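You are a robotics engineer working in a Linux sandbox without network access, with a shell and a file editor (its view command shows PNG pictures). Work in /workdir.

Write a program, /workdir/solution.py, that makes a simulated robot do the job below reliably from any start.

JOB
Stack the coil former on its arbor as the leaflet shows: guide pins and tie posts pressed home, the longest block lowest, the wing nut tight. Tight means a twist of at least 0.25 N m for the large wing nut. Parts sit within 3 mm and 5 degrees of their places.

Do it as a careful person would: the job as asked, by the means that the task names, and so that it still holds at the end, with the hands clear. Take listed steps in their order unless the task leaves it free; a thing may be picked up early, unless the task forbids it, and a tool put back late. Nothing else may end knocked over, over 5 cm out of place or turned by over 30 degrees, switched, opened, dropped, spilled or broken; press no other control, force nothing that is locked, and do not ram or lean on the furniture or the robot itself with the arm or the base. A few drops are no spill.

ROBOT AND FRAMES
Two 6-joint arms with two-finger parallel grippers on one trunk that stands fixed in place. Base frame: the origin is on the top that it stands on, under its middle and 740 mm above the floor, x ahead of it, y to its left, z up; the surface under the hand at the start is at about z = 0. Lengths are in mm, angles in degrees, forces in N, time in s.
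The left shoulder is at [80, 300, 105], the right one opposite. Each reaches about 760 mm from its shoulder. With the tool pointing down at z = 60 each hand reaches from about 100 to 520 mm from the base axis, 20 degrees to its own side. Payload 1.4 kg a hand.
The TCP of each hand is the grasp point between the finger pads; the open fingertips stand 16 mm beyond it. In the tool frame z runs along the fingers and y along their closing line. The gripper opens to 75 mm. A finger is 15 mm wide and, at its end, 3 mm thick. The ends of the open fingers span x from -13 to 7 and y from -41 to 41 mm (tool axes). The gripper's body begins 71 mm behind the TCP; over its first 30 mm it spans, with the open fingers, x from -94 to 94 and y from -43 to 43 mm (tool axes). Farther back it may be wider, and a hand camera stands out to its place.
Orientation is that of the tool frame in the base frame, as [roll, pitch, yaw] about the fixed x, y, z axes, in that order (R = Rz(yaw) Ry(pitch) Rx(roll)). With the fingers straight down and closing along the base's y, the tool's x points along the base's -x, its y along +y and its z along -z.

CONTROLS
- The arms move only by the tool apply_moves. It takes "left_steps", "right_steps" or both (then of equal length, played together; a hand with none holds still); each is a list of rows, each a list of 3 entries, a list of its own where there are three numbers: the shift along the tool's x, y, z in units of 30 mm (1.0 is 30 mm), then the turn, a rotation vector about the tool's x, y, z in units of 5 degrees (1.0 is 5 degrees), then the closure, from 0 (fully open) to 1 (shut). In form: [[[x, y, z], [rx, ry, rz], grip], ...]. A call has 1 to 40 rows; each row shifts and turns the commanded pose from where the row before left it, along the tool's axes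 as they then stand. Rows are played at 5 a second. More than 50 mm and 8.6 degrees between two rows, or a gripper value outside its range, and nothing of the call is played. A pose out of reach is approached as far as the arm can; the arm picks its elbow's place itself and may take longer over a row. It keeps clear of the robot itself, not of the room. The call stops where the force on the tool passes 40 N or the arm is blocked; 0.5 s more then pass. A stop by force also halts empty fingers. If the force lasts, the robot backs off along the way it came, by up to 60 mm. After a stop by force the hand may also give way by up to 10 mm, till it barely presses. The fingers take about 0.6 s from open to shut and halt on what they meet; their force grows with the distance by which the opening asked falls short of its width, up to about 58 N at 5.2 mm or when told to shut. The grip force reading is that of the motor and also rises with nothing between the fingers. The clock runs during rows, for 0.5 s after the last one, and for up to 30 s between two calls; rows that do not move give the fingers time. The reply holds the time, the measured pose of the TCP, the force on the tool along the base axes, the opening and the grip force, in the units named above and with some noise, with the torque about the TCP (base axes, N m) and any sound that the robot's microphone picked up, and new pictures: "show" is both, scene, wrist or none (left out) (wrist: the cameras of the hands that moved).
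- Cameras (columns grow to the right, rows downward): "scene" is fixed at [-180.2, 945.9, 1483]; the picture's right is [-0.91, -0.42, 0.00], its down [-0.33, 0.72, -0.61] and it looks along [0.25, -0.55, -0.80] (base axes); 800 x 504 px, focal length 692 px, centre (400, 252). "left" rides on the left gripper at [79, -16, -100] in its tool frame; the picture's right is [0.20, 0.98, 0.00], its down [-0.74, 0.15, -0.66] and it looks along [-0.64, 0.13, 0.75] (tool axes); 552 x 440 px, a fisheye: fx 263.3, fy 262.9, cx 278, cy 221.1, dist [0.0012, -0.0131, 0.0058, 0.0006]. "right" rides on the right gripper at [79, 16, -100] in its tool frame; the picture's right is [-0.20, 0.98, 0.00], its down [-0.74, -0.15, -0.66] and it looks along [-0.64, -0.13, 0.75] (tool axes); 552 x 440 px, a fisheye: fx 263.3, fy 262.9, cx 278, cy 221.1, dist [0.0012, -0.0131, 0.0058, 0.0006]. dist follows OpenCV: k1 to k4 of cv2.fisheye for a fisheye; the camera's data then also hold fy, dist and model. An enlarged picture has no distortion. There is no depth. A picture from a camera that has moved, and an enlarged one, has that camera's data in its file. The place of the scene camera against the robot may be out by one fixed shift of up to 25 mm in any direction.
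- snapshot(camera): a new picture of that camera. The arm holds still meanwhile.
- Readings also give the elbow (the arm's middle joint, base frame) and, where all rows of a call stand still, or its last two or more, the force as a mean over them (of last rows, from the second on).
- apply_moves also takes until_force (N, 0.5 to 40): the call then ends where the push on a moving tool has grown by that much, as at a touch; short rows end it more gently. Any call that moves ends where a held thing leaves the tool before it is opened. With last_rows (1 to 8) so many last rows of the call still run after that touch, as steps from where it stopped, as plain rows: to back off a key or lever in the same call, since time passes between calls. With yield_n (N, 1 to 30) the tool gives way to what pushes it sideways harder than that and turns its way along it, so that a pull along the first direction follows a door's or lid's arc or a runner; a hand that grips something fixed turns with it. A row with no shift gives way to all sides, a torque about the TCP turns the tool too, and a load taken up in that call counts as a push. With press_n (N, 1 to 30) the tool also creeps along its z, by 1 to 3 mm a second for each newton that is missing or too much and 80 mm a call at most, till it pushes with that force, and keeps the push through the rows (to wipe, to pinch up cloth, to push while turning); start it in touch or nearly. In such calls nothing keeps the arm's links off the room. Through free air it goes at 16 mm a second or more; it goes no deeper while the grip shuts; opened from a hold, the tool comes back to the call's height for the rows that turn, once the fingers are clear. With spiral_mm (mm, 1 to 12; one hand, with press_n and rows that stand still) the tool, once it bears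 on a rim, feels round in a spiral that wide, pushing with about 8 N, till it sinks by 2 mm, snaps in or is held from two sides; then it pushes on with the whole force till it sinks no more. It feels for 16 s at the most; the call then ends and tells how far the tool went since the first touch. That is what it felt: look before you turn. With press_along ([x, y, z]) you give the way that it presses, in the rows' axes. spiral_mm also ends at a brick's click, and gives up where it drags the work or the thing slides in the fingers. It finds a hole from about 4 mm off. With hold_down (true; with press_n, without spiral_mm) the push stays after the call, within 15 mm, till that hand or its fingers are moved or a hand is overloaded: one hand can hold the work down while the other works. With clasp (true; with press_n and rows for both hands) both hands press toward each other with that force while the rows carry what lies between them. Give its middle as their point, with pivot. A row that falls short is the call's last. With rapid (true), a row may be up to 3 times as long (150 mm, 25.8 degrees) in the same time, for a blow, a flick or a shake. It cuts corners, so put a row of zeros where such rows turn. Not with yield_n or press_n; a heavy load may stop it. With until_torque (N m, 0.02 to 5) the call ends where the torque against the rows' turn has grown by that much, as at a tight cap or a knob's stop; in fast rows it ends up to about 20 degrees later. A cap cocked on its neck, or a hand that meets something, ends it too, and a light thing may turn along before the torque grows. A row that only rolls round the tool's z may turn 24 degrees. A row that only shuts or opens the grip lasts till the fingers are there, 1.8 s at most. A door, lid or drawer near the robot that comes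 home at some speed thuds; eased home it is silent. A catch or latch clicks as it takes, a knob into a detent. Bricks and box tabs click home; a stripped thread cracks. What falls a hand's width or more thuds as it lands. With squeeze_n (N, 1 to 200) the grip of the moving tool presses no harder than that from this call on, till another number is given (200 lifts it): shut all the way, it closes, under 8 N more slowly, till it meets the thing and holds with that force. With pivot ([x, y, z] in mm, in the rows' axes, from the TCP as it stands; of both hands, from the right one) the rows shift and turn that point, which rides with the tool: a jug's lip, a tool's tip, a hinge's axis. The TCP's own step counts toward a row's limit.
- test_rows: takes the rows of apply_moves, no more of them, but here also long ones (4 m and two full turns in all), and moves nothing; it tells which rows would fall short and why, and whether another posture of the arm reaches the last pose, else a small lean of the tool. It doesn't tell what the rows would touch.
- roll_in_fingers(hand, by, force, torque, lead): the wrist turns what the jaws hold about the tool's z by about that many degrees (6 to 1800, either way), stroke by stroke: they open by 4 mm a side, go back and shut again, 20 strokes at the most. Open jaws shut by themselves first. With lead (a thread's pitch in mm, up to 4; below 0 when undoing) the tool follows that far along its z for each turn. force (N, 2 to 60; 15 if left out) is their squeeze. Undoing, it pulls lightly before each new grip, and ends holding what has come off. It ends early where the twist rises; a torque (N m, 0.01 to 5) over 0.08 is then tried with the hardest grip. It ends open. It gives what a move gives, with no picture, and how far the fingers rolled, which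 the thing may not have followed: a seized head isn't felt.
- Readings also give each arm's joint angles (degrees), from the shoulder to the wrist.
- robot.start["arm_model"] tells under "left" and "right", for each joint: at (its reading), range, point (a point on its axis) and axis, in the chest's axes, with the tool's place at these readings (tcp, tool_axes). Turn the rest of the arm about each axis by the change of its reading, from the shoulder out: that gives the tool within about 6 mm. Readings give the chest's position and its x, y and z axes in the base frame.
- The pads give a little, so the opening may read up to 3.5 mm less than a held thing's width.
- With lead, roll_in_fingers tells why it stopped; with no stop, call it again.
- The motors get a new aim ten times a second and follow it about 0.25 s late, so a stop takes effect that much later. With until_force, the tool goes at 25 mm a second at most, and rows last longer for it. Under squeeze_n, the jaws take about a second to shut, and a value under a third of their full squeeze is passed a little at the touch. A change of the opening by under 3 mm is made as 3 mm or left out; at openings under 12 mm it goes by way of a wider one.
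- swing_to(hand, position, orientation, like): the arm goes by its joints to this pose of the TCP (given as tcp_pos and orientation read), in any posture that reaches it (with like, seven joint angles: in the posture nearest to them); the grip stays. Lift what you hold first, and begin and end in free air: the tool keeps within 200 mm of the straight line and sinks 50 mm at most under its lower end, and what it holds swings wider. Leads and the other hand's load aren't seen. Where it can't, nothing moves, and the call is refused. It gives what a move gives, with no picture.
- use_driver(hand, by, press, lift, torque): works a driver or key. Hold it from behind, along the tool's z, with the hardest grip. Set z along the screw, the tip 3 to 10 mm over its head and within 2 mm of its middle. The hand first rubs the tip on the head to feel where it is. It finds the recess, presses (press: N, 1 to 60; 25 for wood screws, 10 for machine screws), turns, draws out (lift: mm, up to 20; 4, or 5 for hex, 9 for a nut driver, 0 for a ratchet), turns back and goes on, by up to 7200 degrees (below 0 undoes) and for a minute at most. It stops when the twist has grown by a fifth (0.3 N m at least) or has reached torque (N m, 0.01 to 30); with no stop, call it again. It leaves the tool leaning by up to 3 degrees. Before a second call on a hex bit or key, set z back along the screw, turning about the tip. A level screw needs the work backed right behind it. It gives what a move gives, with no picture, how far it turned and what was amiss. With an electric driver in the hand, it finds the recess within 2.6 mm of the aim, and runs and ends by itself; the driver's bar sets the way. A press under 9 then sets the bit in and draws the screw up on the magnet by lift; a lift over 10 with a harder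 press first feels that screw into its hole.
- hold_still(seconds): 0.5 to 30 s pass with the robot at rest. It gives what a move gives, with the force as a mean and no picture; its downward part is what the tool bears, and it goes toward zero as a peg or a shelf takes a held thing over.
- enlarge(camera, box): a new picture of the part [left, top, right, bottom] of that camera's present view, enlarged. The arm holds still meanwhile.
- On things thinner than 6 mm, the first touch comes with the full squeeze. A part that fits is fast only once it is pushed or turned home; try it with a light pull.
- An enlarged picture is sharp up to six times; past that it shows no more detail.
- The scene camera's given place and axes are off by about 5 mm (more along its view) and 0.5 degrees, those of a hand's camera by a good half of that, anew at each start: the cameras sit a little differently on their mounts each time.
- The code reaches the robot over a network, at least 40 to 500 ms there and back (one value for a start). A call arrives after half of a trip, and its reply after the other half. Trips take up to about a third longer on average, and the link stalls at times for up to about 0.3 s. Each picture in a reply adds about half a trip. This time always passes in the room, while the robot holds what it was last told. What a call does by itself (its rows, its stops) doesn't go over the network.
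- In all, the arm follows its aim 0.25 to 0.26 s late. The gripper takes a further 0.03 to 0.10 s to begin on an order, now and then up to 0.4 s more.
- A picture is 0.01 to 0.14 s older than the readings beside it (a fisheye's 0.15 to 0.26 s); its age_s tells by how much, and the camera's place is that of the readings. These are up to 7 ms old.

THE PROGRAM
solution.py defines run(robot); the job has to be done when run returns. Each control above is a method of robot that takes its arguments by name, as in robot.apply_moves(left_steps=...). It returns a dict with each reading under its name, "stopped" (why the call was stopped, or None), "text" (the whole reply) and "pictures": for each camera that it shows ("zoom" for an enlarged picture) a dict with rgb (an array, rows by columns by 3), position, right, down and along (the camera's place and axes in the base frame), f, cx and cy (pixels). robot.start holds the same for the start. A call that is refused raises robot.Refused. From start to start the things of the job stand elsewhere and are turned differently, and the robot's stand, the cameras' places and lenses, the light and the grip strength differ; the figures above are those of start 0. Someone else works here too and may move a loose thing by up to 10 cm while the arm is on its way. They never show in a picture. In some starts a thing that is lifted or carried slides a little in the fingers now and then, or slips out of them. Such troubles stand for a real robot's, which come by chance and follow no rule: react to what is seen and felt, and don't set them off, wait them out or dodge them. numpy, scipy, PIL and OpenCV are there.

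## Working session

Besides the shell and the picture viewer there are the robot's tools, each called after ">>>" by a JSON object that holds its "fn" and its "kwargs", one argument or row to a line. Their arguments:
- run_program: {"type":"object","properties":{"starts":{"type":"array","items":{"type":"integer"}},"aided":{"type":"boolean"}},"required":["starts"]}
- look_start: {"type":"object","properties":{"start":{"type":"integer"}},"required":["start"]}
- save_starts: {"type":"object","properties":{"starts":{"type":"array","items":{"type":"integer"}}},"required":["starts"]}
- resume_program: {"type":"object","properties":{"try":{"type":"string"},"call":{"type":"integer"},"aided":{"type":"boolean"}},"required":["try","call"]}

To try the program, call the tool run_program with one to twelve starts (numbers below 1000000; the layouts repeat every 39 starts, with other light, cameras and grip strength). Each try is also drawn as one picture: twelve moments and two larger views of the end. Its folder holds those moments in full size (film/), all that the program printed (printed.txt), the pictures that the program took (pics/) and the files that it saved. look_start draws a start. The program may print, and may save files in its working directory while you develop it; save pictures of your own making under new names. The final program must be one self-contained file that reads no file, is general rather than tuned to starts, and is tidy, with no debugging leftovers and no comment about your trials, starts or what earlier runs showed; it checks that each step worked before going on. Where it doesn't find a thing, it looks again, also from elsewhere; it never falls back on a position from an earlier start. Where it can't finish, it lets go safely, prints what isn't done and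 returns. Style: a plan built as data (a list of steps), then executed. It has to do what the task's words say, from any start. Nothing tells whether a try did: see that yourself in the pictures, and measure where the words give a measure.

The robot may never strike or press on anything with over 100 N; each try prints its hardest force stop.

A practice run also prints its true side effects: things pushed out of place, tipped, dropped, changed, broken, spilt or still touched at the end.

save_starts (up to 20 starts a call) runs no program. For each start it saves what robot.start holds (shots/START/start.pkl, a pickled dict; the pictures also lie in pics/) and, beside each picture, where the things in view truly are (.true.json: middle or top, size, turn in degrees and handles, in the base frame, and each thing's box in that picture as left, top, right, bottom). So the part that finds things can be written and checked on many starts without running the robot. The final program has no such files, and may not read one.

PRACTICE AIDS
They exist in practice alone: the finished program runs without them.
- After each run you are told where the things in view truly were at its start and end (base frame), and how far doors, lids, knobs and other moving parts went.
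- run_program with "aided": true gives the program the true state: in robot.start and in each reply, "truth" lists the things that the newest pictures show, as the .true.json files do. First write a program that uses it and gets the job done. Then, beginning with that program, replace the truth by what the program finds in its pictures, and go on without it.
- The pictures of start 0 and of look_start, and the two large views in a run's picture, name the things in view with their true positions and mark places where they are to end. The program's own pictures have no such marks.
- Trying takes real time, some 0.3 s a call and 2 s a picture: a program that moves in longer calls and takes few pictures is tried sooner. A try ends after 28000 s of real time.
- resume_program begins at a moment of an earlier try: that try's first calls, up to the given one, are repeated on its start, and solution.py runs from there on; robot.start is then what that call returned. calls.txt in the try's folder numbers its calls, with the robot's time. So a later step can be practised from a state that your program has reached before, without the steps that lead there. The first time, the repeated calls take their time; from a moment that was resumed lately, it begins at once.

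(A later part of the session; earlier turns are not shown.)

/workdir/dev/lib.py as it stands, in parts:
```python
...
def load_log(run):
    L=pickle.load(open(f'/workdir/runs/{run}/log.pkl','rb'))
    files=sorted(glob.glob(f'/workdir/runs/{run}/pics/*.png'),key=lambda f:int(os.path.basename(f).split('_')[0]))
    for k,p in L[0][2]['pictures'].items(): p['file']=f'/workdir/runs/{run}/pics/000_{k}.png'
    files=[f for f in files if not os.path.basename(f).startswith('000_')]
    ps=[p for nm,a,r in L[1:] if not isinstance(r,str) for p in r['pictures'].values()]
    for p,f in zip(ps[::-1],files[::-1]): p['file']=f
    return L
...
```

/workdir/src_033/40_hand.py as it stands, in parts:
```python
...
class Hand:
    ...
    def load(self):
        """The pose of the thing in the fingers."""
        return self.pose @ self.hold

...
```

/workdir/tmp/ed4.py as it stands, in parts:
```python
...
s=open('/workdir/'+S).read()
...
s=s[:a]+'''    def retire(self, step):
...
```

View /workdir/tmp/s.png

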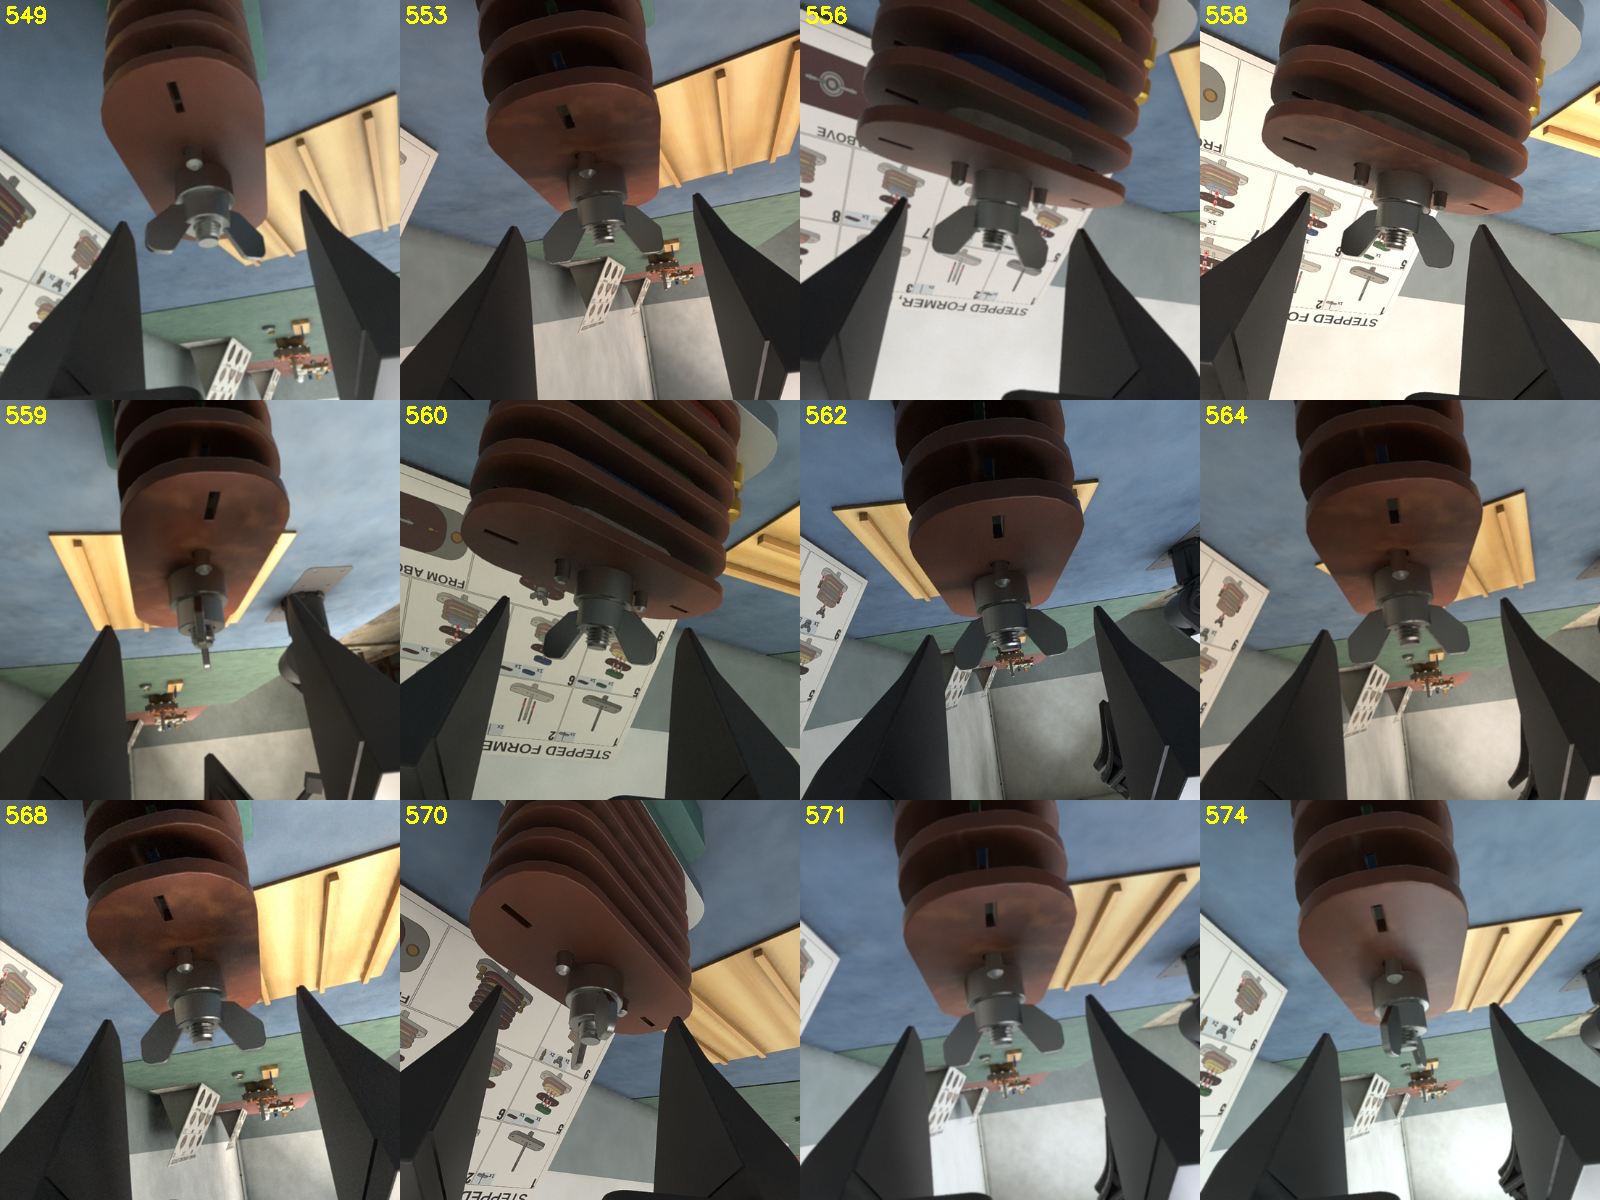

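View /workdir/tmp/s2.png

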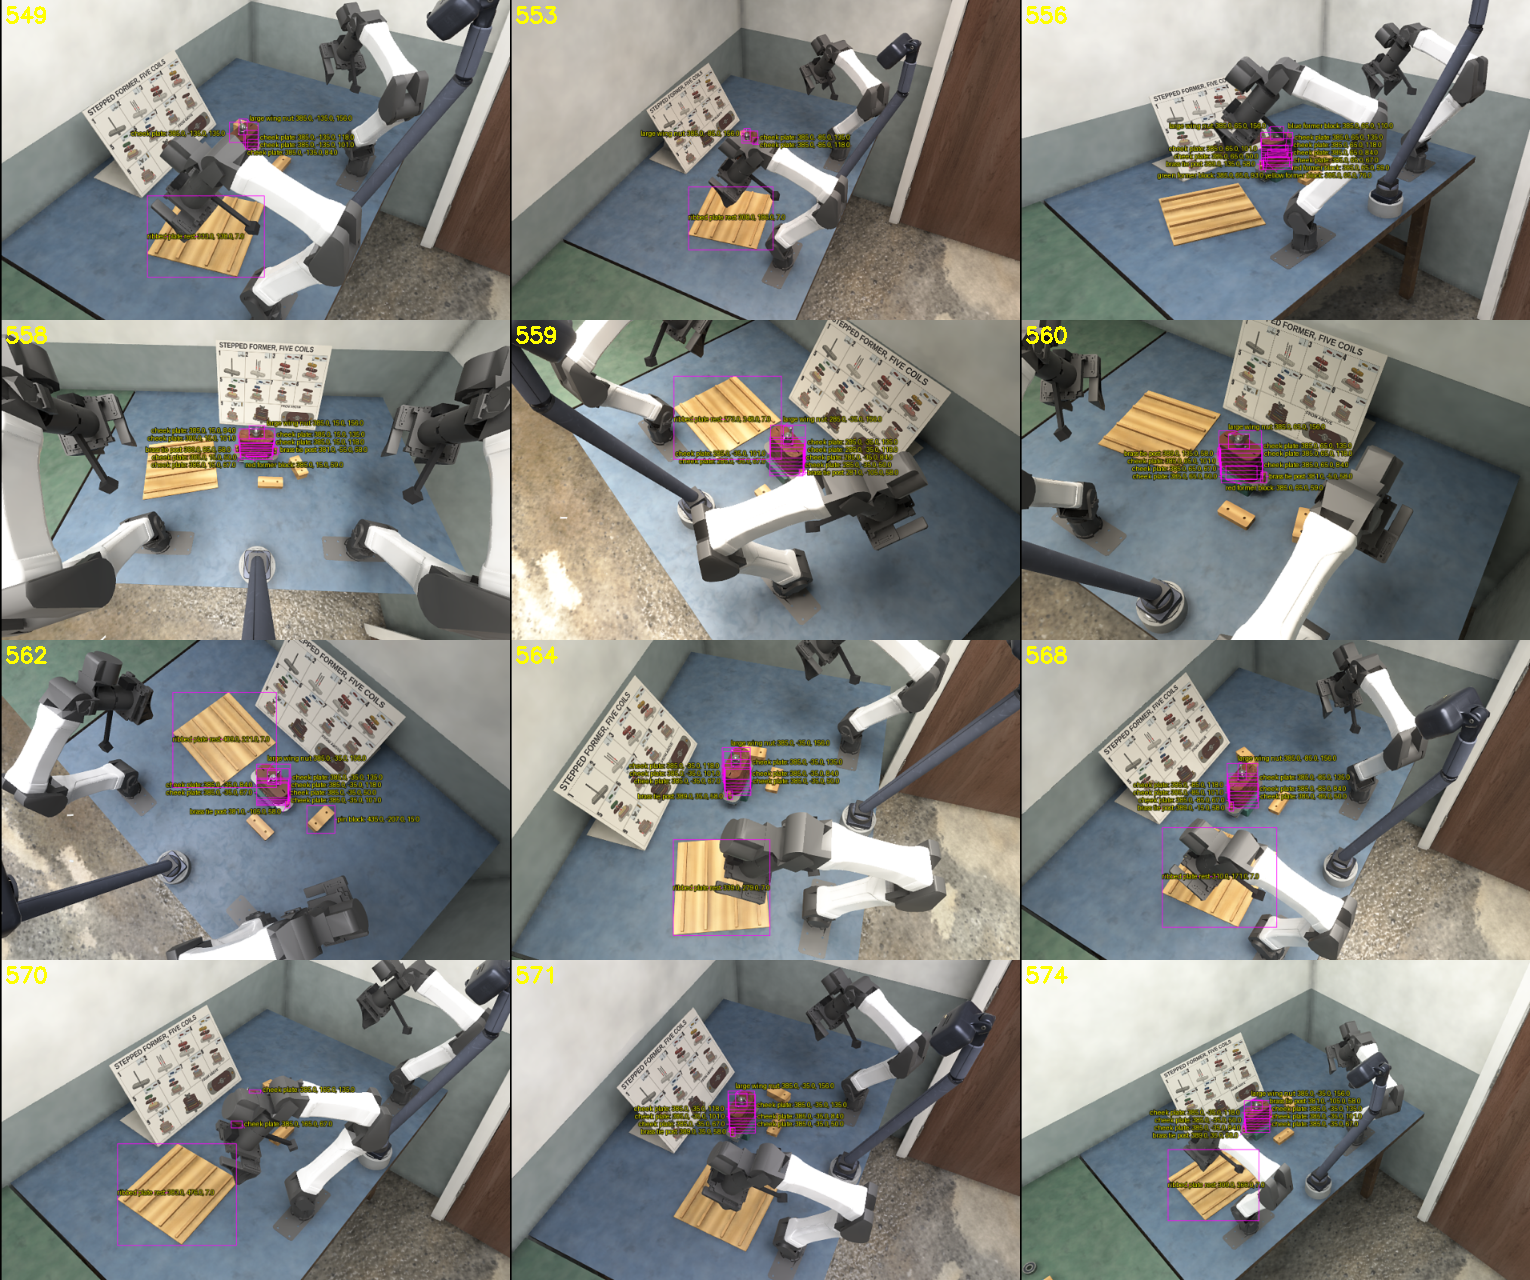

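>>> {"fn": "run_program", "kwargs": {
  "starts": [561,563,569,573,575,576,577,578,579,581,583,584]
}}

```text
start 561: the program ran to its end; ended at 1385 s after 612 calls; force stops 0; side effects: none; picture: runs/034_start561/film.png
truly, at the start (base frame, mm): cheek plate middle [181.0, 397.0, 17.0], turned 12.0 degrees; red former block middle [175.0, -422.0, 6.0], turned 159.0 degrees; cheek plate middle [200.0, 311.0, 17.0], turned 12.0 degrees; yellow former block middle [487.0, -356.0, 6.0], turned -57.0 degrees; cheek plate middle [218.0, 226.0, 17.0], turned 12.0 degrees; green former block middle [424.0, -30.0, 6.0], turned -172.0 degrees; cheek plate middle [318.0, 426.0, 17.0], turned 12.0 degrees; blue former block middle [54.0, -151.0, 6.0], turned 23.0 degrees; cheek plate middle [337.0, 340.0, 17.0], turned 12.0 degrees; white former block middle [258.0, -232.0, 6.0], turned -13.0 degrees; cheek plate middle [355.0, 255.0, 17.0], turned 12.0 degrees; guide pin middle [384.0, -169.0, 59.0], turned -121.0 degrees; guide pin middle [426.0, -195.0, 59.0], turned -121.0 degrees; brass tie post middle [159.0, -23.0, 7.0], turned -124.0 degrees; brass tie post middle [281.0, -125.0, 7.0], turned 66.0 degrees; large wing nut middle [442.0, -103.0, 11.0], turned -94.0 degrees
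truly, at the end (base frame, mm): cheek plate middle [335.0, 15.0, 118.0], turned -93.0 degrees; red former block middle [335.0, 15.0, 59.0], turned -93.0 degrees; cheek plate middle [335.0, 15.0, 135.0], turned -94.0 degrees; yellow former block middle [335.0, 15.0, 76.0], turned 87.0 degrees; cheek plate middle [335.0, 15.0, 101.0], turned -93.0 degrees; green former block middle [335.0, 15.0, 93.0], turned 87.0 degrees; cheek plate middle [335.0, 15.0, 67.0], turned -93.0 degrees; blue former block middle [335.0, 15.0, 110.0], turned 87.0 degrees; cheek plate middle [335.0, 15.0, 50.0], turned -93.0 degrees; white former block middle [335.0, 15.0, 127.0], turned -93.0 degrees; cheek plate middle [335.0, 15.0, 84.0], turned -93.0 degrees; guide pin middle [334.0, -5.0, 92.0], turned -48.0 degrees; brass tie post middle [339.0, 85.0, 58.0], turned 93.0 degrees; brass tie post middle [331.0, -55.0, 58.0], turned -81.0 degrees; large wing nut middle [335.0, 15.0, 156.0], turned -64.0 degrees; ribbed plate rest middle [268.0, 328.0, 7.0], turned -78.0 degrees
Setback: the left arm was stopped: out of reach.
Setback: the white block is no longer where it was.
Setback: the right arm was stopped: stopped in row 6 (right hand): the held thing left the tool; the commanded pose is now the measured one.
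Setback: the left arm was stopped: stopped in row 23 (left hand): the held thing left the tool; the commanded pose is now the measured one.
The coil former is stacked and its nut is tight.

start 563: the program ran to its end; ended at 1346 s after 633 calls; force stops 0; side effects: none; picture: runs/034_start563/film.png
truly, at the start (base frame, mm): cheek plate middle [364.0, 351.0, 17.0], turned -1.0 degrees; red former block middle [483.0, -78.0, 6.0], turned 5.0 degrees; cheek plate middle [362.0, 263.0, 17.0], turned -1.0 degrees; yellow former block middle [530.0, -286.0, 6.0], turned 20.0 degrees; cheek plate middle [360.0, 176.0, 17.0], turned -1.0 degrees; green former block middle [387.0, -208.0, 6.0], turned 67.0 degrees; cheek plate middle [504.0, 348.0, 17.0], turned -1.0 degrees; blue former block middle [166.0, -182.0, 6.0], turned 104.0 degrees; cheek plate middle [502.0, 260.0, 17.0], turned -1.0 degrees; white former block middle [281.0, -264.0, 6.0], turned -114.0 degrees; cheek plate middle [500.0, 172.0, 17.0], turned -1.0 degrees; guide pin middle [453.0, -175.0, 59.0], turned -85.0 degrees; guide pin middle [503.0, -171.0, 59.0], turned -85.0 degrees; brass tie post middle [259.0, 67.0, 7.0], turned -47.0 degrees; brass tie post middle [236.0, 208.0, 7.0], turned -159.0 degrees; large wing nut middle [188.0, 26.0, 11.0], turned 145.0 degrees
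truly, at the end (base frame, mm): cheek plate middle [385.0, 15.0, 84.0], turned -93.0 degrees; red former block middle [385.0, 15.0, 59.0], turned -93.0 degrees; cheek plate middle [385.0, 15.0, 50.0], turned -93.0 degrees; yellow former block middle [385.0, 15.0, 76.0], turned 87.0 degrees; cheek plate middle [385.0, 15.0, 67.0], turned -93.0 degrees; green former block middle [385.0, 15.0, 93.0], turned 87.0 degrees; cheek plate middle [385.0, 15.0, 118.0], turned -93.0 degrees; blue former block middle [385.0, 15.0, 110.0], turned 87.0 degrees; cheek plate middle [385.0, 15.0, 101.0], turned -93.0 degrees; white former block middle [385.0, 15.0, 127.0], turned -94.0 degrees; cheek plate middle [385.0, 15.0, 135.0], turned -93.0 degrees; guide pin middle [384.0, -5.0, 92.0], turned -63.0 degrees; guide pin middle [386.0, 35.0, 92.0], turned -123.0 degrees; brass tie post middle [381.0, -55.0, 58.0], turned -67.0 degrees; brass tie post middle [389.0, 85.0, 58.0], turned 86.0 degrees; large wing nut middle [385.0, 15.0, 156.0], turned -82.0 degrees
The coil former is stacked and its nut is tight.

start 569: the program ran to its end; ended at 1347 s after 565 calls; force stops 0; side effects: none; picture: runs/034_start569/film.png
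truly, at the start (base frame, mm): cheek plate middle [272.0, 350.0, 17.0], turned 3.0 degrees; red former block middle [110.0, -99.0, 6.0], turned -5.0 degrees; cheek plate middle [276.0, 262.0, 17.0], turned 3.0 degrees; yellow former block middle [190.0, -230.0, 6.0], turned 117.0 degrees; cheek plate middle [280.0, 175.0, 17.0], turned 3.0 degrees; green former block middle [483.0, -326.0, 6.0], turned -99.0 degrees; cheek plate middle [411.0, 357.0, 17.0], turned 3.0 degrees; blue former block middle [398.0, -266.0, 6.0], turned 56.0 degrees; cheek plate middle [416.0, 269.0, 17.0], turned 3.0 degrees; white former block middle [423.0, 63.0, 6.0], turned -86.0 degrees; cheek plate middle [420.0, 182.0, 17.0], turned 3.0 degrees; guide pin middle [308.0, -161.0, 59.0], turned -103.0 degrees; guide pin middle [357.0, -172.0, 59.0], turned -103.0 degrees; brass tie post middle [152.0, 91.0, 7.0], turned 37.0 degrees; brass tie post middle [211.0, -327.0, 7.0], turned -1.0 degrees; large wing nut middle [410.0, -23.0, 11.0], turned 29.0 degrees
truly, at the end (base frame, mm): cheek plate middle [335.0, 15.0, 135.0], turned -93.0 degrees; red former block middle [335.0, 15.0, 59.0], turned -93.0 degrees; cheek plate middle [335.0, 15.0, 118.0], turned -93.0 degrees; yellow former block middle [335.0, 15.0, 76.0], turned 86.0 degrees; cheek plate middle [335.0, 15.0, 50.0], turned -93.0 degrees; green former block middle [335.0, 15.0, 93.0], turned -93.0 degrees; cheek plate middle [335.0, 15.0, 101.0], turned -94.0 degrees; blue former block middle [335.0, 15.0, 110.0], turned 86.0 degrees; cheek plate middle [335.0, 15.0, 67.0], turned -94.0 degrees; white former block middle [335.0, 15.0, 127.0], turned -93.0 degrees; cheek plate middle [335.0, 15.0, 84.0], turned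 -93.0 degrees; guide pin middle [334.0, -5.0, 92.0], turned -48.0 degrees; brass tie post middle [331.0, -55.0, 58.0], turned -93.0 degrees; brass tie post middle [339.0, 85.0, 58.0], turned 69.0 degrees; large wing nut middle [335.0, 15.0, 156.0], turned 138.0 degrees; ribbed plate rest middle [346.0, 266.0, 7.0], turned -87.0 degrees
The coil former is stacked and its nut is tight.

start 573: the program ran to its end; ended at 1326 s after 607 calls; force stops 0; side effects: none; picture: runs/034_start573/film.png
truly, at the start (base frame, mm): cheek plate middle [310.0, 370.0, 17.0], turned -18.0 degrees; red former block middle [638.0, -283.0, 6.0], turned -113.0 degrees; cheek plate middle [284.0, 286.0, 17.0], turned -18.0 degrees; yellow former block middle [270.0, -258.0, 6.0], turned -171.0 degrees; cheek plate middle [258.0, 203.0, 17.0], turned -18.0 degrees; green former block middle [514.0, 24.0, 6.0], turned 125.0 degrees; cheek plate middle [444.0, 328.0, 17.0], turned -18.0 degrees; blue former block middle [223.0, -453.0, 6.0], turned 128.0 degrees; cheek plate middle [417.0, 244.0, 17.0], turned -18.0 degrees; white former block middle [140.0, -94.0, 6.0], turned 116.0 degrees; cheek plate middle [391.0, 161.0, 17.0], turned -18.0 degrees; guide pin middle [463.0, -117.0, 59.0], turned -100.0 degrees; guide pin middle [512.0, -126.0, 59.0], turned -100.0 degrees; brass tie post middle [169.0, 57.0, 7.0], turned -174.0 degrees; brass tie post middle [339.0, -357.0, 7.0], turned -63.0 degrees; large wing nut middle [210.0, -31.0, 11.0], turned -177.0 degrees
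truly, at the end (base frame, mm): cheek plate middle [385.0, -35.0, 50.0], turned -92.0 degrees; red former block middle [385.0, -35.0, 59.0], turned 85.0 degrees; cheek plate middle [385.0, -35.0, 135.0], turned -98.0 degrees; yellow former block middle [385.0, -35.0, 76.0], turned -95.0 degrees; cheek plate middle [385.0, -35.0, 118.0], turned -97.0 degrees; green former block middle [385.0, -35.0, 93.0], turned 85.0 degrees; cheek plate middle [385.0, -35.0, 67.0], turned -95.0 degrees; blue former block middle [385.0, -35.0, 110.0], turned -97.0 degrees; cheek plate middle [385.0, -35.0, 84.0], turned -95.0 degrees; white former block middle [385.0, -35.0, 127.0], turned -97.0 degrees; cheek plate middle [385.0, -35.0, 101.0], turned -96.0 degrees; guide pin middle [383.0, -55.0, 92.0], turned -78.0 degrees; brass tie post middle [389.0, 35.0, 58.0], turned 81.0 degrees; brass tie post middle [381.0, -105.0, 58.0], turned -102.0 degrees; large wing nut middle [385.0, -35.0, 156.0], turned 108.0 degrees; ribbed plate rest middle [351.0, 265.0, 7.0], turned -108.0 degrees
Setback: the left arm did not get where it was sent.
The coil former is stacked and its nut is tight.

start 575: the program ran to its end; ended at 2177 s after 1001 calls; force stops 0; side effects: none; picture: runs/034_start575/film.png
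truly, at the start (base frame, mm): cheek plate middle [251.0, 356.0, 17.0], turned -12.0 degrees; red former block middle [380.0, -362.0, 6.0], turned 86.0 degrees; cheek plate middle [234.0, 270.0, 17.0], turned -12.0 degrees; yellow former block middle [261.0, -315.0, 6.0], turned -42.0 degrees; cheek plate middle [216.0, 184.0, 17.0], turned -12.0 degrees; green former block middle [513.0, -375.0, 6.0], turned 32.0 degrees; cheek plate middle [389.0, 327.0, 17.0], turned -12.0 degrees; blue former block middle [167.0, -454.0, 6.0], turned -177.0 degrees; cheek plate middle [371.0, 241.0, 17.0], turned -12.0 degrees; white former block middle [454.0, -15.0, 6.0], turned -107.0 degrees; cheek plate middle [353.0, 155.0, 17.0], turned -12.0 degrees; guide pin middle [339.0, -185.0, 59.0], turned -100.0 degrees; guide pin middle [388.0, -194.0, 59.0], turned -100.0 degrees; brass tie post middle [496.0, 68.0, 7.0], turned 127.0 degrees; brass tie post middle [151.0, 76.0, 7.0], turned 7.0 degrees; large wing nut middle [268.0, 50.0, 11.0], turned 84.0 degrees
truly, at the end (base frame, mm): cheek plate middle [335.0, -35.0, 101.0], turned -93.0 degrees; red former block middle [335.0, -35.0, 59.0], turned -93.0 degrees; cheek plate middle [335.0, -35.0, 135.0], turned 87.0 degrees; yellow former block middle [335.0, -35.0, 76.0], turned 87.0 degrees; cheek plate middle [335.0, -35.0, 118.0], turned -94.0 degrees; green former block middle [335.0, -35.0, 93.0], turned 87.0 degrees; cheek plate middle [335.0, -35.0, 84.0], turned -93.0 degrees; cheek plate middle [335.0, -35.0, 50.0], turned -93.0 degrees; white former block middle [335.0, -35.0, 127.0], turned -93.0 degrees; cheek plate middle [335.0, -35.0, 67.0], turned -93.0 degrees; guide pin middle [334.0, -55.0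, 92.0], turned -48.0 degrees; brass tie post middle [339.0, 35.0, 58.0], turned 105.0 degrees; brass tie post middle [331.0, -105.0, 58.0], turned -125.0 degrees; large wing nut middle [335.0, -35.0, 156.0], turned 84.0 degrees; ribbed plate rest middle [302.0, 255.0, 7.0], turned -102.0 degrees; pin block middle [368.0, -190.0, 15.0], turned -100.0 degrees
Setback: the plate does not go on.
Setback: the plate does not go on.
Setback: the plate does not go on.
Setback: the plate does not go on.
Setback: the plate does not go on.
Setback: the plate does not go on.
Setback: the green block does not go on.
Setback: the left arm was stopped: out of reach.
Setback: the right arm was stopped: out of reach.
Setback: the right arm was stopped: out of reach.
Setback: the right arm was stopped: out of reach.
The coil former is stacked and its nut is tight.

start 576: the program ran to its end; ended at 1598 s after 641 calls; force stops 0; side effects: none; picture: runs/034_start576/film.png
truly, at the start (base frame, mm): cheek plate middle [210.0, 351.0, 17.0], turned 3.0 degrees; red former block middle [487.0, -420.0, 6.0], turned -109.0 degrees; cheek plate middle [215.0, 263.0, 17.0], turned 3.0 degrees; yellow former block middle [430.0, 2.0, 6.0], turned -22.0 degrees; cheek plate middle [220.0, 176.0, 17.0], turned 3.0 degrees; green former block middle [260.0, -282.0, 6.0], turned 179.0 degrees; cheek plate middle [350.0, 359.0, 17.0], turned 3.0 degrees; blue former block middle [194.0, -213.0, 6.0], turned 160.0 degrees; cheek plate middle [355.0, 271.0, 17.0], turned 3.0 degrees; white former block middle [360.0, -367.0, 6.0], turned -81.0 degrees; cheek plate middle [360.0, 184.0, 17.0], turned 3.0 degrees; guide pin middle [408.0, -185.0, 59.0], turned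 -53.0 degrees; guide pin middle [448.0, -155.0, 59.0], turned -53.0 degrees; brass tie post middle [346.0, 86.0, 7.0], turned 144.0 degrees; brass tie post middle [467.0, 101.0, 7.0], turned -123.0 degrees; large wing nut middle [198.0, 57.0, 11.0], turned 145.0 degrees
truly, at the end (base frame, mm): cheek plate middle [335.0, -35.0, 118.0], turned -94.0 degrees; red former block middle [335.0, -35.0, 59.0], turned -93.0 degrees; cheek plate middle [335.0, -35.0, 135.0], turned -94.0 degrees; yellow former block middle [335.0, -35.0, 76.0], turned 87.0 degrees; cheek plate middle [335.0, -35.0, 101.0], turned -93.0 degrees; green former block middle [335.0, -35.0, 93.0], turned -93.0 degrees; cheek plate middle [335.0, -35.0, 67.0], turned -93.0 degrees; blue former block middle [335.0, -35.0, 110.0], turned -94.0 degrees; cheek plate middle [335.0, -35.0, 50.0], turned -93.0 degrees; white former block middle [335.0, -35.0, 127.0], turned -93.0 degrees; cheek plate middle [335.0, -35.0, 84.0], turned -93.0 degrees; guide pin middle [334.0, -55.0, 92.0], turned -49.0 degrees; brass tie post middle [339.0, 35.0, 58.0], turned 65.0 degrees; brass tie post middle [331.0, -105.0, 58.0], turned -74.0 degrees; large wing nut middle [335.0, -35.0, 156.0], turned 131.0 degrees; ribbed plate rest middle [285.0, 268.0, 7.0], turned -87.0 degrees
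Setback: the right arm was stopped: out of reach.
Setback: the right arm cannot reach so far.
Setback: the wing nut does not show well in the fingers.
Setback: the wing nut does not show well in the fingers.
The coil former is stacked and its nut is tight.

start 577: the program ran to its end; ended at 1315 s after 567 calls; force stops 0; side effects: none; picture: runs/034_start577/film.png
truly, at the start (base frame, mm): cheek plate middle [337.0, 356.0, 17.0], turned 4.0 degrees; red former block middle [217.0, -474.0, 6.0], turned -110.0 degrees; cheek plate middle [344.0, 269.0, 17.0], turned 4.0 degrees; yellow former block middle [174.0, -106.0, 6.0], turned -170.0 degrees; cheek plate middle [351.0, 181.0, 17.0], turned 4.0 degrees; green former block middle [567.0, -428.0, 6.0], turned -118.0 degrees; cheek plate middle [477.0, 367.0, 17.0], turned 4.0 degrees; blue former block middle [381.0, -439.0, 6.0], turned 110.0 degrees; cheek plate middle [484.0, 279.0, 17.0], turned 4.0 degrees; white former block middle [266.0, -340.0, 6.0], turned 125.0 degrees; cheek plate middle [491.0, 192.0, 17.0], turned 4.0 degrees; guide pin middle [323.0, -202.0, 59.0], turned -106.0 degrees; guide pin middle [371.0, -216.0, 59.0], turned -106.0 degrees; brass tie post middle [152.0, -25.0, 7.0], turned -88.0 degrees; brass tie post middle [427.0, -273.0, 7.0], turned -119.0 degrees; ribbed plate rest middle [414.0, 274.0, 7.0], turned -86.0 degrees
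truly, at the end (base frame, mm): cheek plate middle [385.0, -35.0, 67.0], turned -93.0 degrees; red former block middle [385.0, -35.0, 59.0], turned 88.0 degrees; cheek plate middle [385.0, -35.0, 50.0], turned -92.0 degrees; yellow former block middle [385.0, -35.0, 76.0], turned -93.0 degrees; cheek plate middle [385.0, -35.0, 84.0], turned -93.0 degrees; green former block middle [385.0, -35.0, 93.0], turned -93.0 degrees; cheek plate middle [385.0, -35.0, 118.0], turned -93.0 degrees; blue former block middle [385.0, -35.0, 110.0], turned -93.0 degrees; cheek plate middle [385.0, -35.0, 101.0], turned -93.0 degrees; white former block middle [385.0, -35.0, 127.0], turned -93.0 degrees; cheek plate middle [385.0, -35.0, 135.0], turned -93.0 degrees; guide pin middle [384.0, -55.0, 92.0], turned -3.0 degrees; brass tie post middle [381.0, -105.0, 58.0], turned 46.0 degrees; large wing nut middle [385.0, -35.0, 156.0], turned -32.0 degrees; pin block middle [350.0, -209.0, 15.0], turned -108.0 degrees; ribbed plate rest middle [414.0, 274.0, 7.0], turned -86.0 degrees
Setback: the green block lies otherwise than it did.
Setback: the right arm did not get where it was sent.
Setback: the right arm was stopped: stopped in row 9 (right hand): the held thing left the tool; the commanded pose is now the measured one.
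The coil former is stacked and its nut is tight.

start 578: the program ran to its end; ended at 1577 s after 628 calls; force stops 0; side effects: none; picture: runs/034_start578/film.png
truly, at the start (base frame, mm): cheek plate middle [200.0, 396.0, 17.0], turned 4.0 degrees; red former block middle [421.0, -367.0, 6.0], turned -25.0 degrees; cheek plate middle [205.0, 308.0, 17.0], turned 4.0 degrees; yellow former block middle [121.0, -13.0, 6.0], turned -88.0 degrees; cheek plate middle [211.0, 221.0, 17.0], turned 4.0 degrees; green former block middle [524.0, -236.0, 6.0], turned 144.0 degrees; cheek plate middle [340.0, 405.0, 17.0], turned 4.0 degrees; blue former block middle [182.0, -308.0, 6.0], turned 47.0 degrees; cheek plate middle [345.0, 317.0, 17.0], turned 4.0 degrees; white former block middle [255.0, 67.0, 6.0], turned 140.0 degrees; cheek plate middle [350.0, 229.0, 17.0], turned 4.0 degrees; guide pin middle [291.0, -116.0, 59.0], turned -81.0 degrees; guide pin middle [341.0, -108.0, 59.0], turned -81.0 degrees; brass tie post middle [411.0, 49.0, 7.0], turned -123.0 degrees; brass tie post middle [366.0, -280.0, 7.0], turned 173.0 degrees; large wing nut middle [432.0, -73.0, 11.0], turned 119.0 degrees
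truly, at the end (base frame, mm): cheek plate middle [335.0, 15.0, 118.0], turned -93.0 degrees; red former block middle [335.0, 15.0, 59.0], turned 87.0 degrees; cheek plate middle [335.0, 15.0, 135.0], turned -93.0 degrees; yellow former block middle [335.0, 15.0, 76.0], turned -94.0 degrees; cheek plate middle [335.0, 15.0, 101.0], turned -93.0 degrees; green former block middle [335.0, 15.0, 93.0], turned -93.0 degrees; cheek plate middle [335.0, 15.0, 50.0], turned -93.0 degrees; blue former block middle [335.0, 15.0, 110.0], turned -93.0 degrees; cheek plate middle [335.0, 15.0, 84.0], turned -93.0 degrees; white former block middle [335.0, 15.0, 127.0], turned 87.0 degrees; cheek plate middle [335.0, 15.0, 67.0], turned -94.0 degrees; guide pin middle [334.0, -5.0, 92.0], turned -2.0 degrees; guide pin middle [336.0, 35.0, 92.0], turned -168.0 degrees; brass tie post middle [339.0, 85.0, 58.0], turned 102.0 degrees; brass tie post middle [331.0, -55.0, 58.0], turned -76.0 degrees; large wing nut middle [335.0, 15.0, 156.0], turned 124.0 degrees
Setback: the guide pin lies otherwise than it did.
Setback: the left arm was stopped: stopped in row 4 (left hand): the arm was blocked; the commanded pose is now the measured one.
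Setback: the plate lies otherwise than it did.
Setback: the right arm was stopped: stopped in row 6 (right hand): the held thing left the tool; the commanded pose is now the measured one.
The coil former is stacked and its nut is tight.

start 579: the program ran to its end; ended at 2726 s after 1108 calls; force stops 0; side effects: none; picture: runs/034_start579/film.png
truly, at the start (base frame, mm): cheek plate middle [306.0, 442.0, 17.0], turned -14.0 degrees; red former block middle [451.0, -409.0, 6.0], turned 107.0 degrees; cheek plate middle [284.0, 357.0, 17.0], turned -14.0 degrees; yellow former block middle [326.0, -108.0, 6.0], turned -127.0 degrees; cheek plate middle [263.0, 272.0, 17.0], turned -14.0 degrees; green former block middle [522.0, -183.0, 6.0], turned -30.0 degrees; cheek plate middle [441.0, 408.0, 17.0], turned -14.0 degrees; blue former block middle [90.0, -137.0, 6.0], turned 69.0 degrees; cheek plate middle [420.0, 322.0, 17.0], turned -14.0 degrees; white former block middle [411.0, -259.0, 6.0], turned -151.0 degrees; cheek plate middle [399.0, 237.0, 17.0], turned -14.0 degrees; guide pin middle [434.0, -86.0, 59.0], turned -96.0 degrees; guide pin middle [483.0, -91.0, 59.0], turned -96.0 degrees; brass tie post middle [274.0, 147.0, 7.0], turned 154.0 degrees; brass tie post middle [237.0, -281.0, 7.0], turned -161.0 degrees; large wing nut middle [457.0, 35.0, 11.0], turned -111.0 degrees
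truly, at the end (base frame, mm): cheek plate middle [385.0, 65.0, 67.0], turned -93.0 degrees; red former block middle [385.0, 65.0, 59.0], turned -93.0 degrees; cheek plate middle [385.0, 65.0, 50.0], turned -92.0 degrees; yellow former block middle [385.0, 65.0, 76.0], turned -93.0 degrees; cheek plate middle [385.0, 65.0, 135.0], turned 87.0 degrees; green former block middle [385.0, 65.0, 93.0], turned 87.0 degrees; cheek plate middle [385.0, 65.0, 101.0], turned -93.0 degrees; blue former block middle [385.0, 65.0, 110.0], turned 87.0 degrees; cheek plate middle [385.0, 65.0, 84.0], turned -93.0 degrees; white former block middle [385.0, 65.0, 127.0], turned -93.0 degrees; cheek plate middle [385.0, 65.0, 118.0], turned -94.0 degrees; guide pin middle [384.0, 45.0, 92.0], turned -79.0 degrees; guide pin middle [386.0, 85.0, 92.0], turned -153.0 degrees; brass tie post middle [389.0, 135.0, 58.0], turned 81.0 degrees; brass tie post middle [381.0, -5.0, 58.0], turned -93.0 degrees; large wing nut middle [385.0, 65.0, 156.0], turned -56.0 degrees
Setback: the plate does not go on.
Setback: the plate does not go on.
Setback: the plate does not go on.
Setback: the plate does not go on.
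Setback: the plate does not go on.
Setback: the plate does not go on.
Setback: the plate does not go on.
Setback: the plate does not go on.
Setback: the plate does not go on.
Setback: the right arm did not get where it was sent.
The coil former is stacked and its nut is tight.

start 581: the program ran to its end; ended at 1317 s after 589 calls; force stops 0; side effects: none; picture: runs/034_start581/film.png
truly, at the start (base frame, mm): cheek plate middle [347.0, 299.0, 17.0], turned -1.0 degrees; red former block middle [303.0, -487.0, 6.0], turned 176.0 degrees; cheek plate middle [346.0, 211.0, 17.0], turned -1.0 degrees; yellow former block middle [131.0, -164.0, 6.0], turned -53.0 degrees; cheek plate middle [344.0, 124.0, 17.0], turned -1.0 degrees; green former block middle [220.0, -309.0, 6.0], turned -8.0 degrees; cheek plate middle [487.0, 297.0, 17.0], turned -1.0 degrees; blue former block middle [649.0, -316.0, 6.0], turned -23.0 degrees; cheek plate middle [486.0, 209.0, 17.0], turned -1.0 degrees; white former block middle [536.0, -386.0, 6.0], turned 175.0 degrees; cheek plate middle [484.0, 121.0, 17.0], turned -1.0 degrees; guide pin middle [323.0, -230.0, 59.0], turned -129.0 degrees; guide pin middle [361.0, -261.0, 59.0], turned -129.0 degrees; brass tie post middle [142.0, 31.0, 7.0], turned -157.0 degrees; brass tie post middle [430.0, -301.0, 7.0], turned 14.0 degrees; large wing nut middle [225.0, 26.0, 11.0], turned 162.0 degrees
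truly, at the end (base frame, mm): cheek plate middle [385.0, -35.0, 50.0], turned -93.0 degrees; red former block middle [385.0, -35.0, 59.0], turned -93.0 degrees; cheek plate middle [385.0, -35.0, 67.0], turned -94.0 degrees; yellow former block middle [385.0, -35.0, 76.0], turned 86.0 degrees; cheek plate middle [385.0, -35.0, 84.0], turned -93.0 degrees; green former block middle [385.0, -35.0, 93.0], turned 87.0 degrees; cheek plate middle [385.0, -35.0, 101.0], turned -92.0 degrees; blue former block middle [385.0, -35.0, 110.0], turned 87.0 degrees; cheek plate middle [385.0, -35.0, 118.0], turned -93.0 degrees; white former block middle [385.0, -35.0, 127.0], turned 87.0 degrees; cheek plate middle [385.0, -35.0, 135.0], turned -94.0 degrees; guide pin middle [384.0, -55.0, 92.0], turned -48.0 degrees; brass tie post middle [381.0, -105.0, 58.0], turned -107.0 degrees; large wing nut middle [385.0, -35.0, 156.0], turned -51.0 degrees; pin block middle [345.0, -244.0, 15.0], turned -128.0 degrees; ribbed plate rest middle [416.0, 210.0, 7.0], turned -91.0 degrees
The coil former is stacked and its nut is tight.

start 583: the program ran to its end; ended at 1736 s after 677 calls; force stops 0; side effects: none; picture: runs/034_start583/film.png
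truly, at the start (base frame, mm): cheek plate middle [337.0, 347.0, 17.0], turned -12.0 degrees; red former block middle [419.0, -360.0, 6.0], turned -96.0 degrees; cheek plate middle [319.0, 261.0, 17.0], turned -12.0 degrees; yellow former block middle [319.0, -333.0, 6.0], turned -133.0 degrees; cheek plate middle [300.0, 176.0, 17.0], turned -12.0 degrees; green former block middle [542.0, -387.0, 6.0], turned -70.0 degrees; cheek plate middle [474.0, 317.0, 17.0], turned -12.0 degrees; blue former block middle [72.0, -165.0, 6.0], turned -178.0 degrees; cheek plate middle [455.0, 232.0, 17.0], turned -12.0 degrees; white former block middle [185.0, -110.0, 6.0], turned -110.0 degrees; cheek plate middle [437.0, 146.0, 17.0], turned -12.0 degrees; guide pin middle [331.0, -239.0, 59.0], turned -78.0 degrees; guide pin middle [380.0, -229.0, 59.0], turned -78.0 degrees; brass tie post middle [445.0, -10.0, 7.0], turned -42.0 degrees; brass tie post middle [128.0, -41.0, 7.0], turned -179.0 degrees; large wing nut middle [517.0, -115.0, 11.0], turned -32.0 degrees
truly, at the end (base frame, mm): cheek plate middle [385.0, -35.0, 84.0], turned -92.0 degrees; red former block middle [385.0, -35.0, 59.0], turned 87.0 degrees; cheek plate middle [385.0, -35.0, 50.0], turned -93.0 degrees; yellow former block middle [385.0, -35.0, 76.0], turned -93.0 degrees; cheek plate middle [385.0, -35.0, 67.0], turned -93.0 degrees; green former block middle [385.0, -35.0, 93.0], turned 87.0 degrees; cheek plate middle [385.0, -35.0, 135.0], turned -93.0 degrees; blue former block middle [385.0, -35.0, 110.0], turned 86.0 degrees; cheek plate middle [385.0, -35.0, 118.0], turned -93.0 degrees; white former block middle [385.0, -35.0, 127.0], turned -93.0 degrees; cheek plate middle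 [385.0, -35.0, 101.0], turned -94.0 degrees; guide pin middle [384.0, -55.0, 92.0], turned -49.0 degrees; guide pin middle [386.0, -15.0, 92.0], turned -139.0 degrees; brass tie post middle [381.0, -105.0, 58.0], turned -73.0 degrees; brass tie post middle [389.0, 35.0, 58.0], turned 89.0 degrees; large wing nut middle [385.0, -35.0, 156.0], turned 93.0 degrees
Setback: the left arm was stopped: stopped in row 6 (left hand): the held thing left the tool; the commanded pose is now the measured one.
Setback: the right arm was stopped: stopped in row 5 (right hand): the held thing left the tool; the commanded pose is now the measured one.
Setback: the right arm was stopped: stopped in row 5 (right hand): the held thing left the tool; the commanded pose is now the measured one.
Setback: the right arm was stopped: stopped in row 12 (right hand): the held thing left the tool; the commanded pose is now the measured one.
The coil former is stacked and its nut is tight.

start 584: the program ran to its end; ended at 1428 s after 608 calls; force stops 1, the hardest at 40 N; side effects: none; picture: runs/034_start584/film.png
truly, at the start (base frame, mm): cheek plate middle [319.0, 545.0, 17.0], turned -5.0 degrees; red former block middle [498.0, -168.0, 6.0], turned -44.0 degrees; cheek plate middle [312.0, 458.0, 17.0], turned -5.0 degrees; yellow former block middle [432.0, -274.0, 6.0], turned -21.0 degrees; cheek plate middle [304.0, 370.0, 17.0], turned -5.0 degrees; green former block middle [356.0, -30.0, 6.0], turned 65.0 degrees; cheek plate middle [459.0, 533.0, 17.0], turned -5.0 degrees; blue former block middle [202.0, -115.0, 6.0], turned 130.0 degrees; cheek plate middle [451.0, 445.0, 17.0], turned -5.0 degrees; white former block middle [266.0, -217.0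, 6.0], turned -40.0 degrees; cheek plate middle [443.0, 358.0, 17.0], turned -5.0 degrees; guide pin middle [455.0, 64.0, 59.0], turned -98.0 degrees; guide pin middle [505.0, 56.0, 59.0], turned -98.0 degrees; brass tie post middle [248.0, 268.0, 7.0], turned -39.0 degrees; brass tie post middle [319.0, 138.0, 6.0], turned -48.0 degrees; large wing nut middle [133.0, 10.0, 11.0], turned -175.0 degrees
truly, at the end (base frame, mm): cheek plate middle [385.0, 164.0, 67.0], turned -90.0 degrees; red former block middle [385.0, 165.0, 59.0], turned -89.0 degrees; cheek plate middle [385.0, 164.0, 51.0], turned -90.0 degrees; yellow former block middle [385.0, 165.0, 76.0], turned -90.0 degrees; cheek plate middle [385.0, 165.0, 84.0], turned -90.0 degrees; green former block middle [385.0, 165.0, 93.0], turned 90.0 degrees; cheek plate middle [459.0, 533.0, 17.0], turned -5.0 degrees; blue former block middle [385.0, 165.0, 110.0], turned 90.0 degrees; cheek plate middle [385.0, 165.0, 118.0], turned -90.0 degrees; white former block middle [282.0, -199.0, 6.0], turned 3.0 degrees; cheek plate middle [385.0, 164.0, 101.0], turned -90.0 degrees; guide pin middle [385.0, 145.0, 92.0], turned -61.0 degrees; brass tie post middle [248.0, 268.0, 7.0], turned -39.0 degrees; brass tie post middle [241.0, -8.0, 6.0], turned 30.0 degrees; post block middle [280.0, 110.0, 8.0], turned -90.0 degrees; pin block middle [482.0, 60.0, 15.0], turned -101.0 degrees
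Setback: the guide pin does not show well in the fingers.
Setback: the guide pin does not show well in the fingers.
Setback: the guide pin does not show well in the fingers.
Setback: the guide pin does not show well in the fingers.
Setback: the guide pin does not show well in the fingers.
Setback: the guide pin does not show well in the fingers.
Setback: the plate does not go on.
Setback: the plate does not go on.
Setback: the plate does not go on.
Setback: the fingers did not close well on the red block.
Setback: the yellow block lies otherwise than it did.
Setback: the white block lies otherwise than it did.
Setback: the white block lies otherwise than it did.
Setback: the white block lies otherwise than it did.
Setback: the white block lies otherwise than it did.
Setback: the white block lies otherwise than it did.
Setback: the white block lies otherwise than it did.
Setback: the left arm was stopped: out of reach.
Setback: the left arm was stopped: stopped in row 3 (left hand): the force on the tool passed its limit at 40 N (the readings are from after the stop); the commanded pose is now the measured one.
Setback: the white block is no longer where it was.
Setback: the white block lies otherwise than it did.
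Setback: the left arm was stopped: out of reach.
Setback: the left arm was stopped: out of reach.
Stopped: the white block was given up. Not done: stack white block, stack plate, press_in tie post, press_in tie post, stack wing nut, screw_down wing nut.
```

```bash
cd /workdir; ls runs/034_start584/pics | wc -l; ls runs/034_start584/pics | sort -n | tail -6; cat runs/034_start584/printed.txt | head -5; cat runs/034_start584/pics/$(ls runs/034_start584/pics | sort -n | grep json | tail -1); cat dev/sheet.py; cat dev/harness.py; cat > dev/ps.py <<'E'
"""ps.py RUN cols width first last [step] -> tmp/s.png, by picture number"""
import glob,cv2,sys,os,json,numpy as np
run,cols,w=sys.argv[1],int(sys.argv[2]),int(sys.argv[3])
fs={int(os.path.basename(f).split('_')[0]):f for f in glob.glob(f'/workdir/runs/{run}/pics/*.png')}
ns=[int(x) for x in sys.argv[4].split(',')] if ',' in sys.argv[4] else range(*map(int,sys.argv[4:]))
ims=[]
for n in ns:
    if n<0: n+=max(fs)+1
    if n not in fs: continue
    im=cv2.resize(cv2.imread(fs[n]),(w,w),interpolation=cv2.INTER_AREA);j=json.load(open(fs[n][:-3]+'json'))
    cv2.putText(im,f"{n} {j.get('time_s',j.get('t',''))}",(3,14),0,0.45,(0,255,255),1);ims.append(im)
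while len(ims)%cols: ims.append(ims[0]*0)
cv2.imwrite('/workdir/tmp/s.png',np.vstack([np.hstack(ims[i:i+cols]) for i in range(0,len(ims),cols)]))
E
python dev/ps.py 034_start584 6 260 -24 0
```

```text
398
647_right.json
647_right.png
648_zoom.json
648_zoom.png
652_zoom.json
652_zoom.png
Setback: the guide pin does not show well in the fingers.
Setback: the guide pin does not show well in the fingers.
Setback: the guide pin does not show well in the fingers.
Setback: the guide pin does not show well in the fingers.
Setback: the guide pin does not show well in the fingers.
{"position": [290.5, -191.8, 181.9], "right": [0.1945, -0.9765, 0.0936], "down": [-0.9657, -0.1739, 0.1928], "along": [-0.1719, -0.1279, -0.9768], "f": 497.9, "cx": 273.2, "cy": 305.1, "age_s": 0.176}import sys,cv2,numpy as np
def sheet(files,out,cols=3,w=None,labels=None):
    ims=[cv2.imread(f) if isinstance(f,str) else f for f in files]
    if w: ims=[cv2.resize(i,(w,int(i.shape[0]*w/i.shape[1])),interpolation=cv2.INTER_AREA if w<i.shape[1] else cv2.INTER_CUBIC) for i in ims]
    H=max(i.shape[0] for i in ims);W=max(i.shape[1] for i in ims)
    rows=(len(ims)+cols-1)//cols
    S=np.zeros((rows*H,cols*W,3),np.uint8)
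    for k,i in enumerate(ims):
        r,c=divmod(k,cols);S[r*H:r*H+i.shape[0],c*W:c*W+i.shape[1]]=i
        t=labels[k] if labels else (files[k][-28:] if isinstance(files[k],str) else str(k))
        cv2.putText(S,t,(c*W+3,r*H+13),0,0.45,(0,255,255),1)
    cv2.imwrite(out,S)
if __name__=='__main__':
    sheet(sys.argv[4:],sys.argv[1],int(sys.argv[2]),int(sys.argv[3]) or None)

# ---- dev harness (not part of the final program)
import pickle, time, traceback, builtins, os
np.set_printoptions(precision=2, suppress=True, linewidth=200)
WALL_LIMIT = globals().get('WALL_LIMIT', 1500)
class TimeUp(BaseException): pass
class Recorder:
    def __init__(s, robot):
        s._r = robot; s.Refused = robot.Refused; s.start = robot.start; s.log = [('start', {}, s.slim(robot.start))]; s.t = robot.start['t']; s.t0 = time.time()
    def slim(s, r):
        r = dict(r); r['pictures'] = {k: {a: b for a, b in p.items() if a != 'rgb'} for k, p in (r.get('pictures') or {}).items()}
        r['wall'] = time.time()
        return r
    def __getattr__(s, name):
        def call(**k):
            if time.time() - s.t0 > WALL_LIMIT or os.path.exists('/workdir/tmp/STOP'): raise TimeUp()
            try: r = getattr(s._r, name)(**k)
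            except s.Refused as e:
                s.log.append((name, k, 'REFUSED ' + str(e))); print('REFUSED', name, e); raise
            s.log.append((name, k, s.slim(r))); s.t = r.get('t', s.t)
            if r.get('stopped'): print('STOPPED', r['stopped'][:90])
            if r.get('heard'): print('HEARD', r['heard'])
            if len(s.log) % 50 == 0: pickle.dump(s.log, open('log.pkl', 'wb'))
            return r
        return call
NOTES = []
def print(*a):
    NOTES.append('%d %.0fs ' % (len(REC.log) - 1, REC.t) + ' '.join(str(x) for x in a))
    with open('notes.txt', 'a') as f: f.write(NOTES[-1] + '\n')
_run = run
def run(robot):
    global REC
    REC = Recorder(robot); t0 = time.time(); c0 = time.process_time()
    try: _run(REC)
    except TimeUp: print('TIME UP')
    except Exception: print(traceback.format_exc()); builtins.print('CRASH')
    finally:
        pickle.dump(REC.log, open('log.pkl', 'wb'))
        builtins.print(NOTES[-1][:160] if NOTES else '', '| setbacks', sum('Setback' in n for n in NOTES), '| wall', round(time.time() - t0), 'cpu', round(time.process_time() - c0))
```

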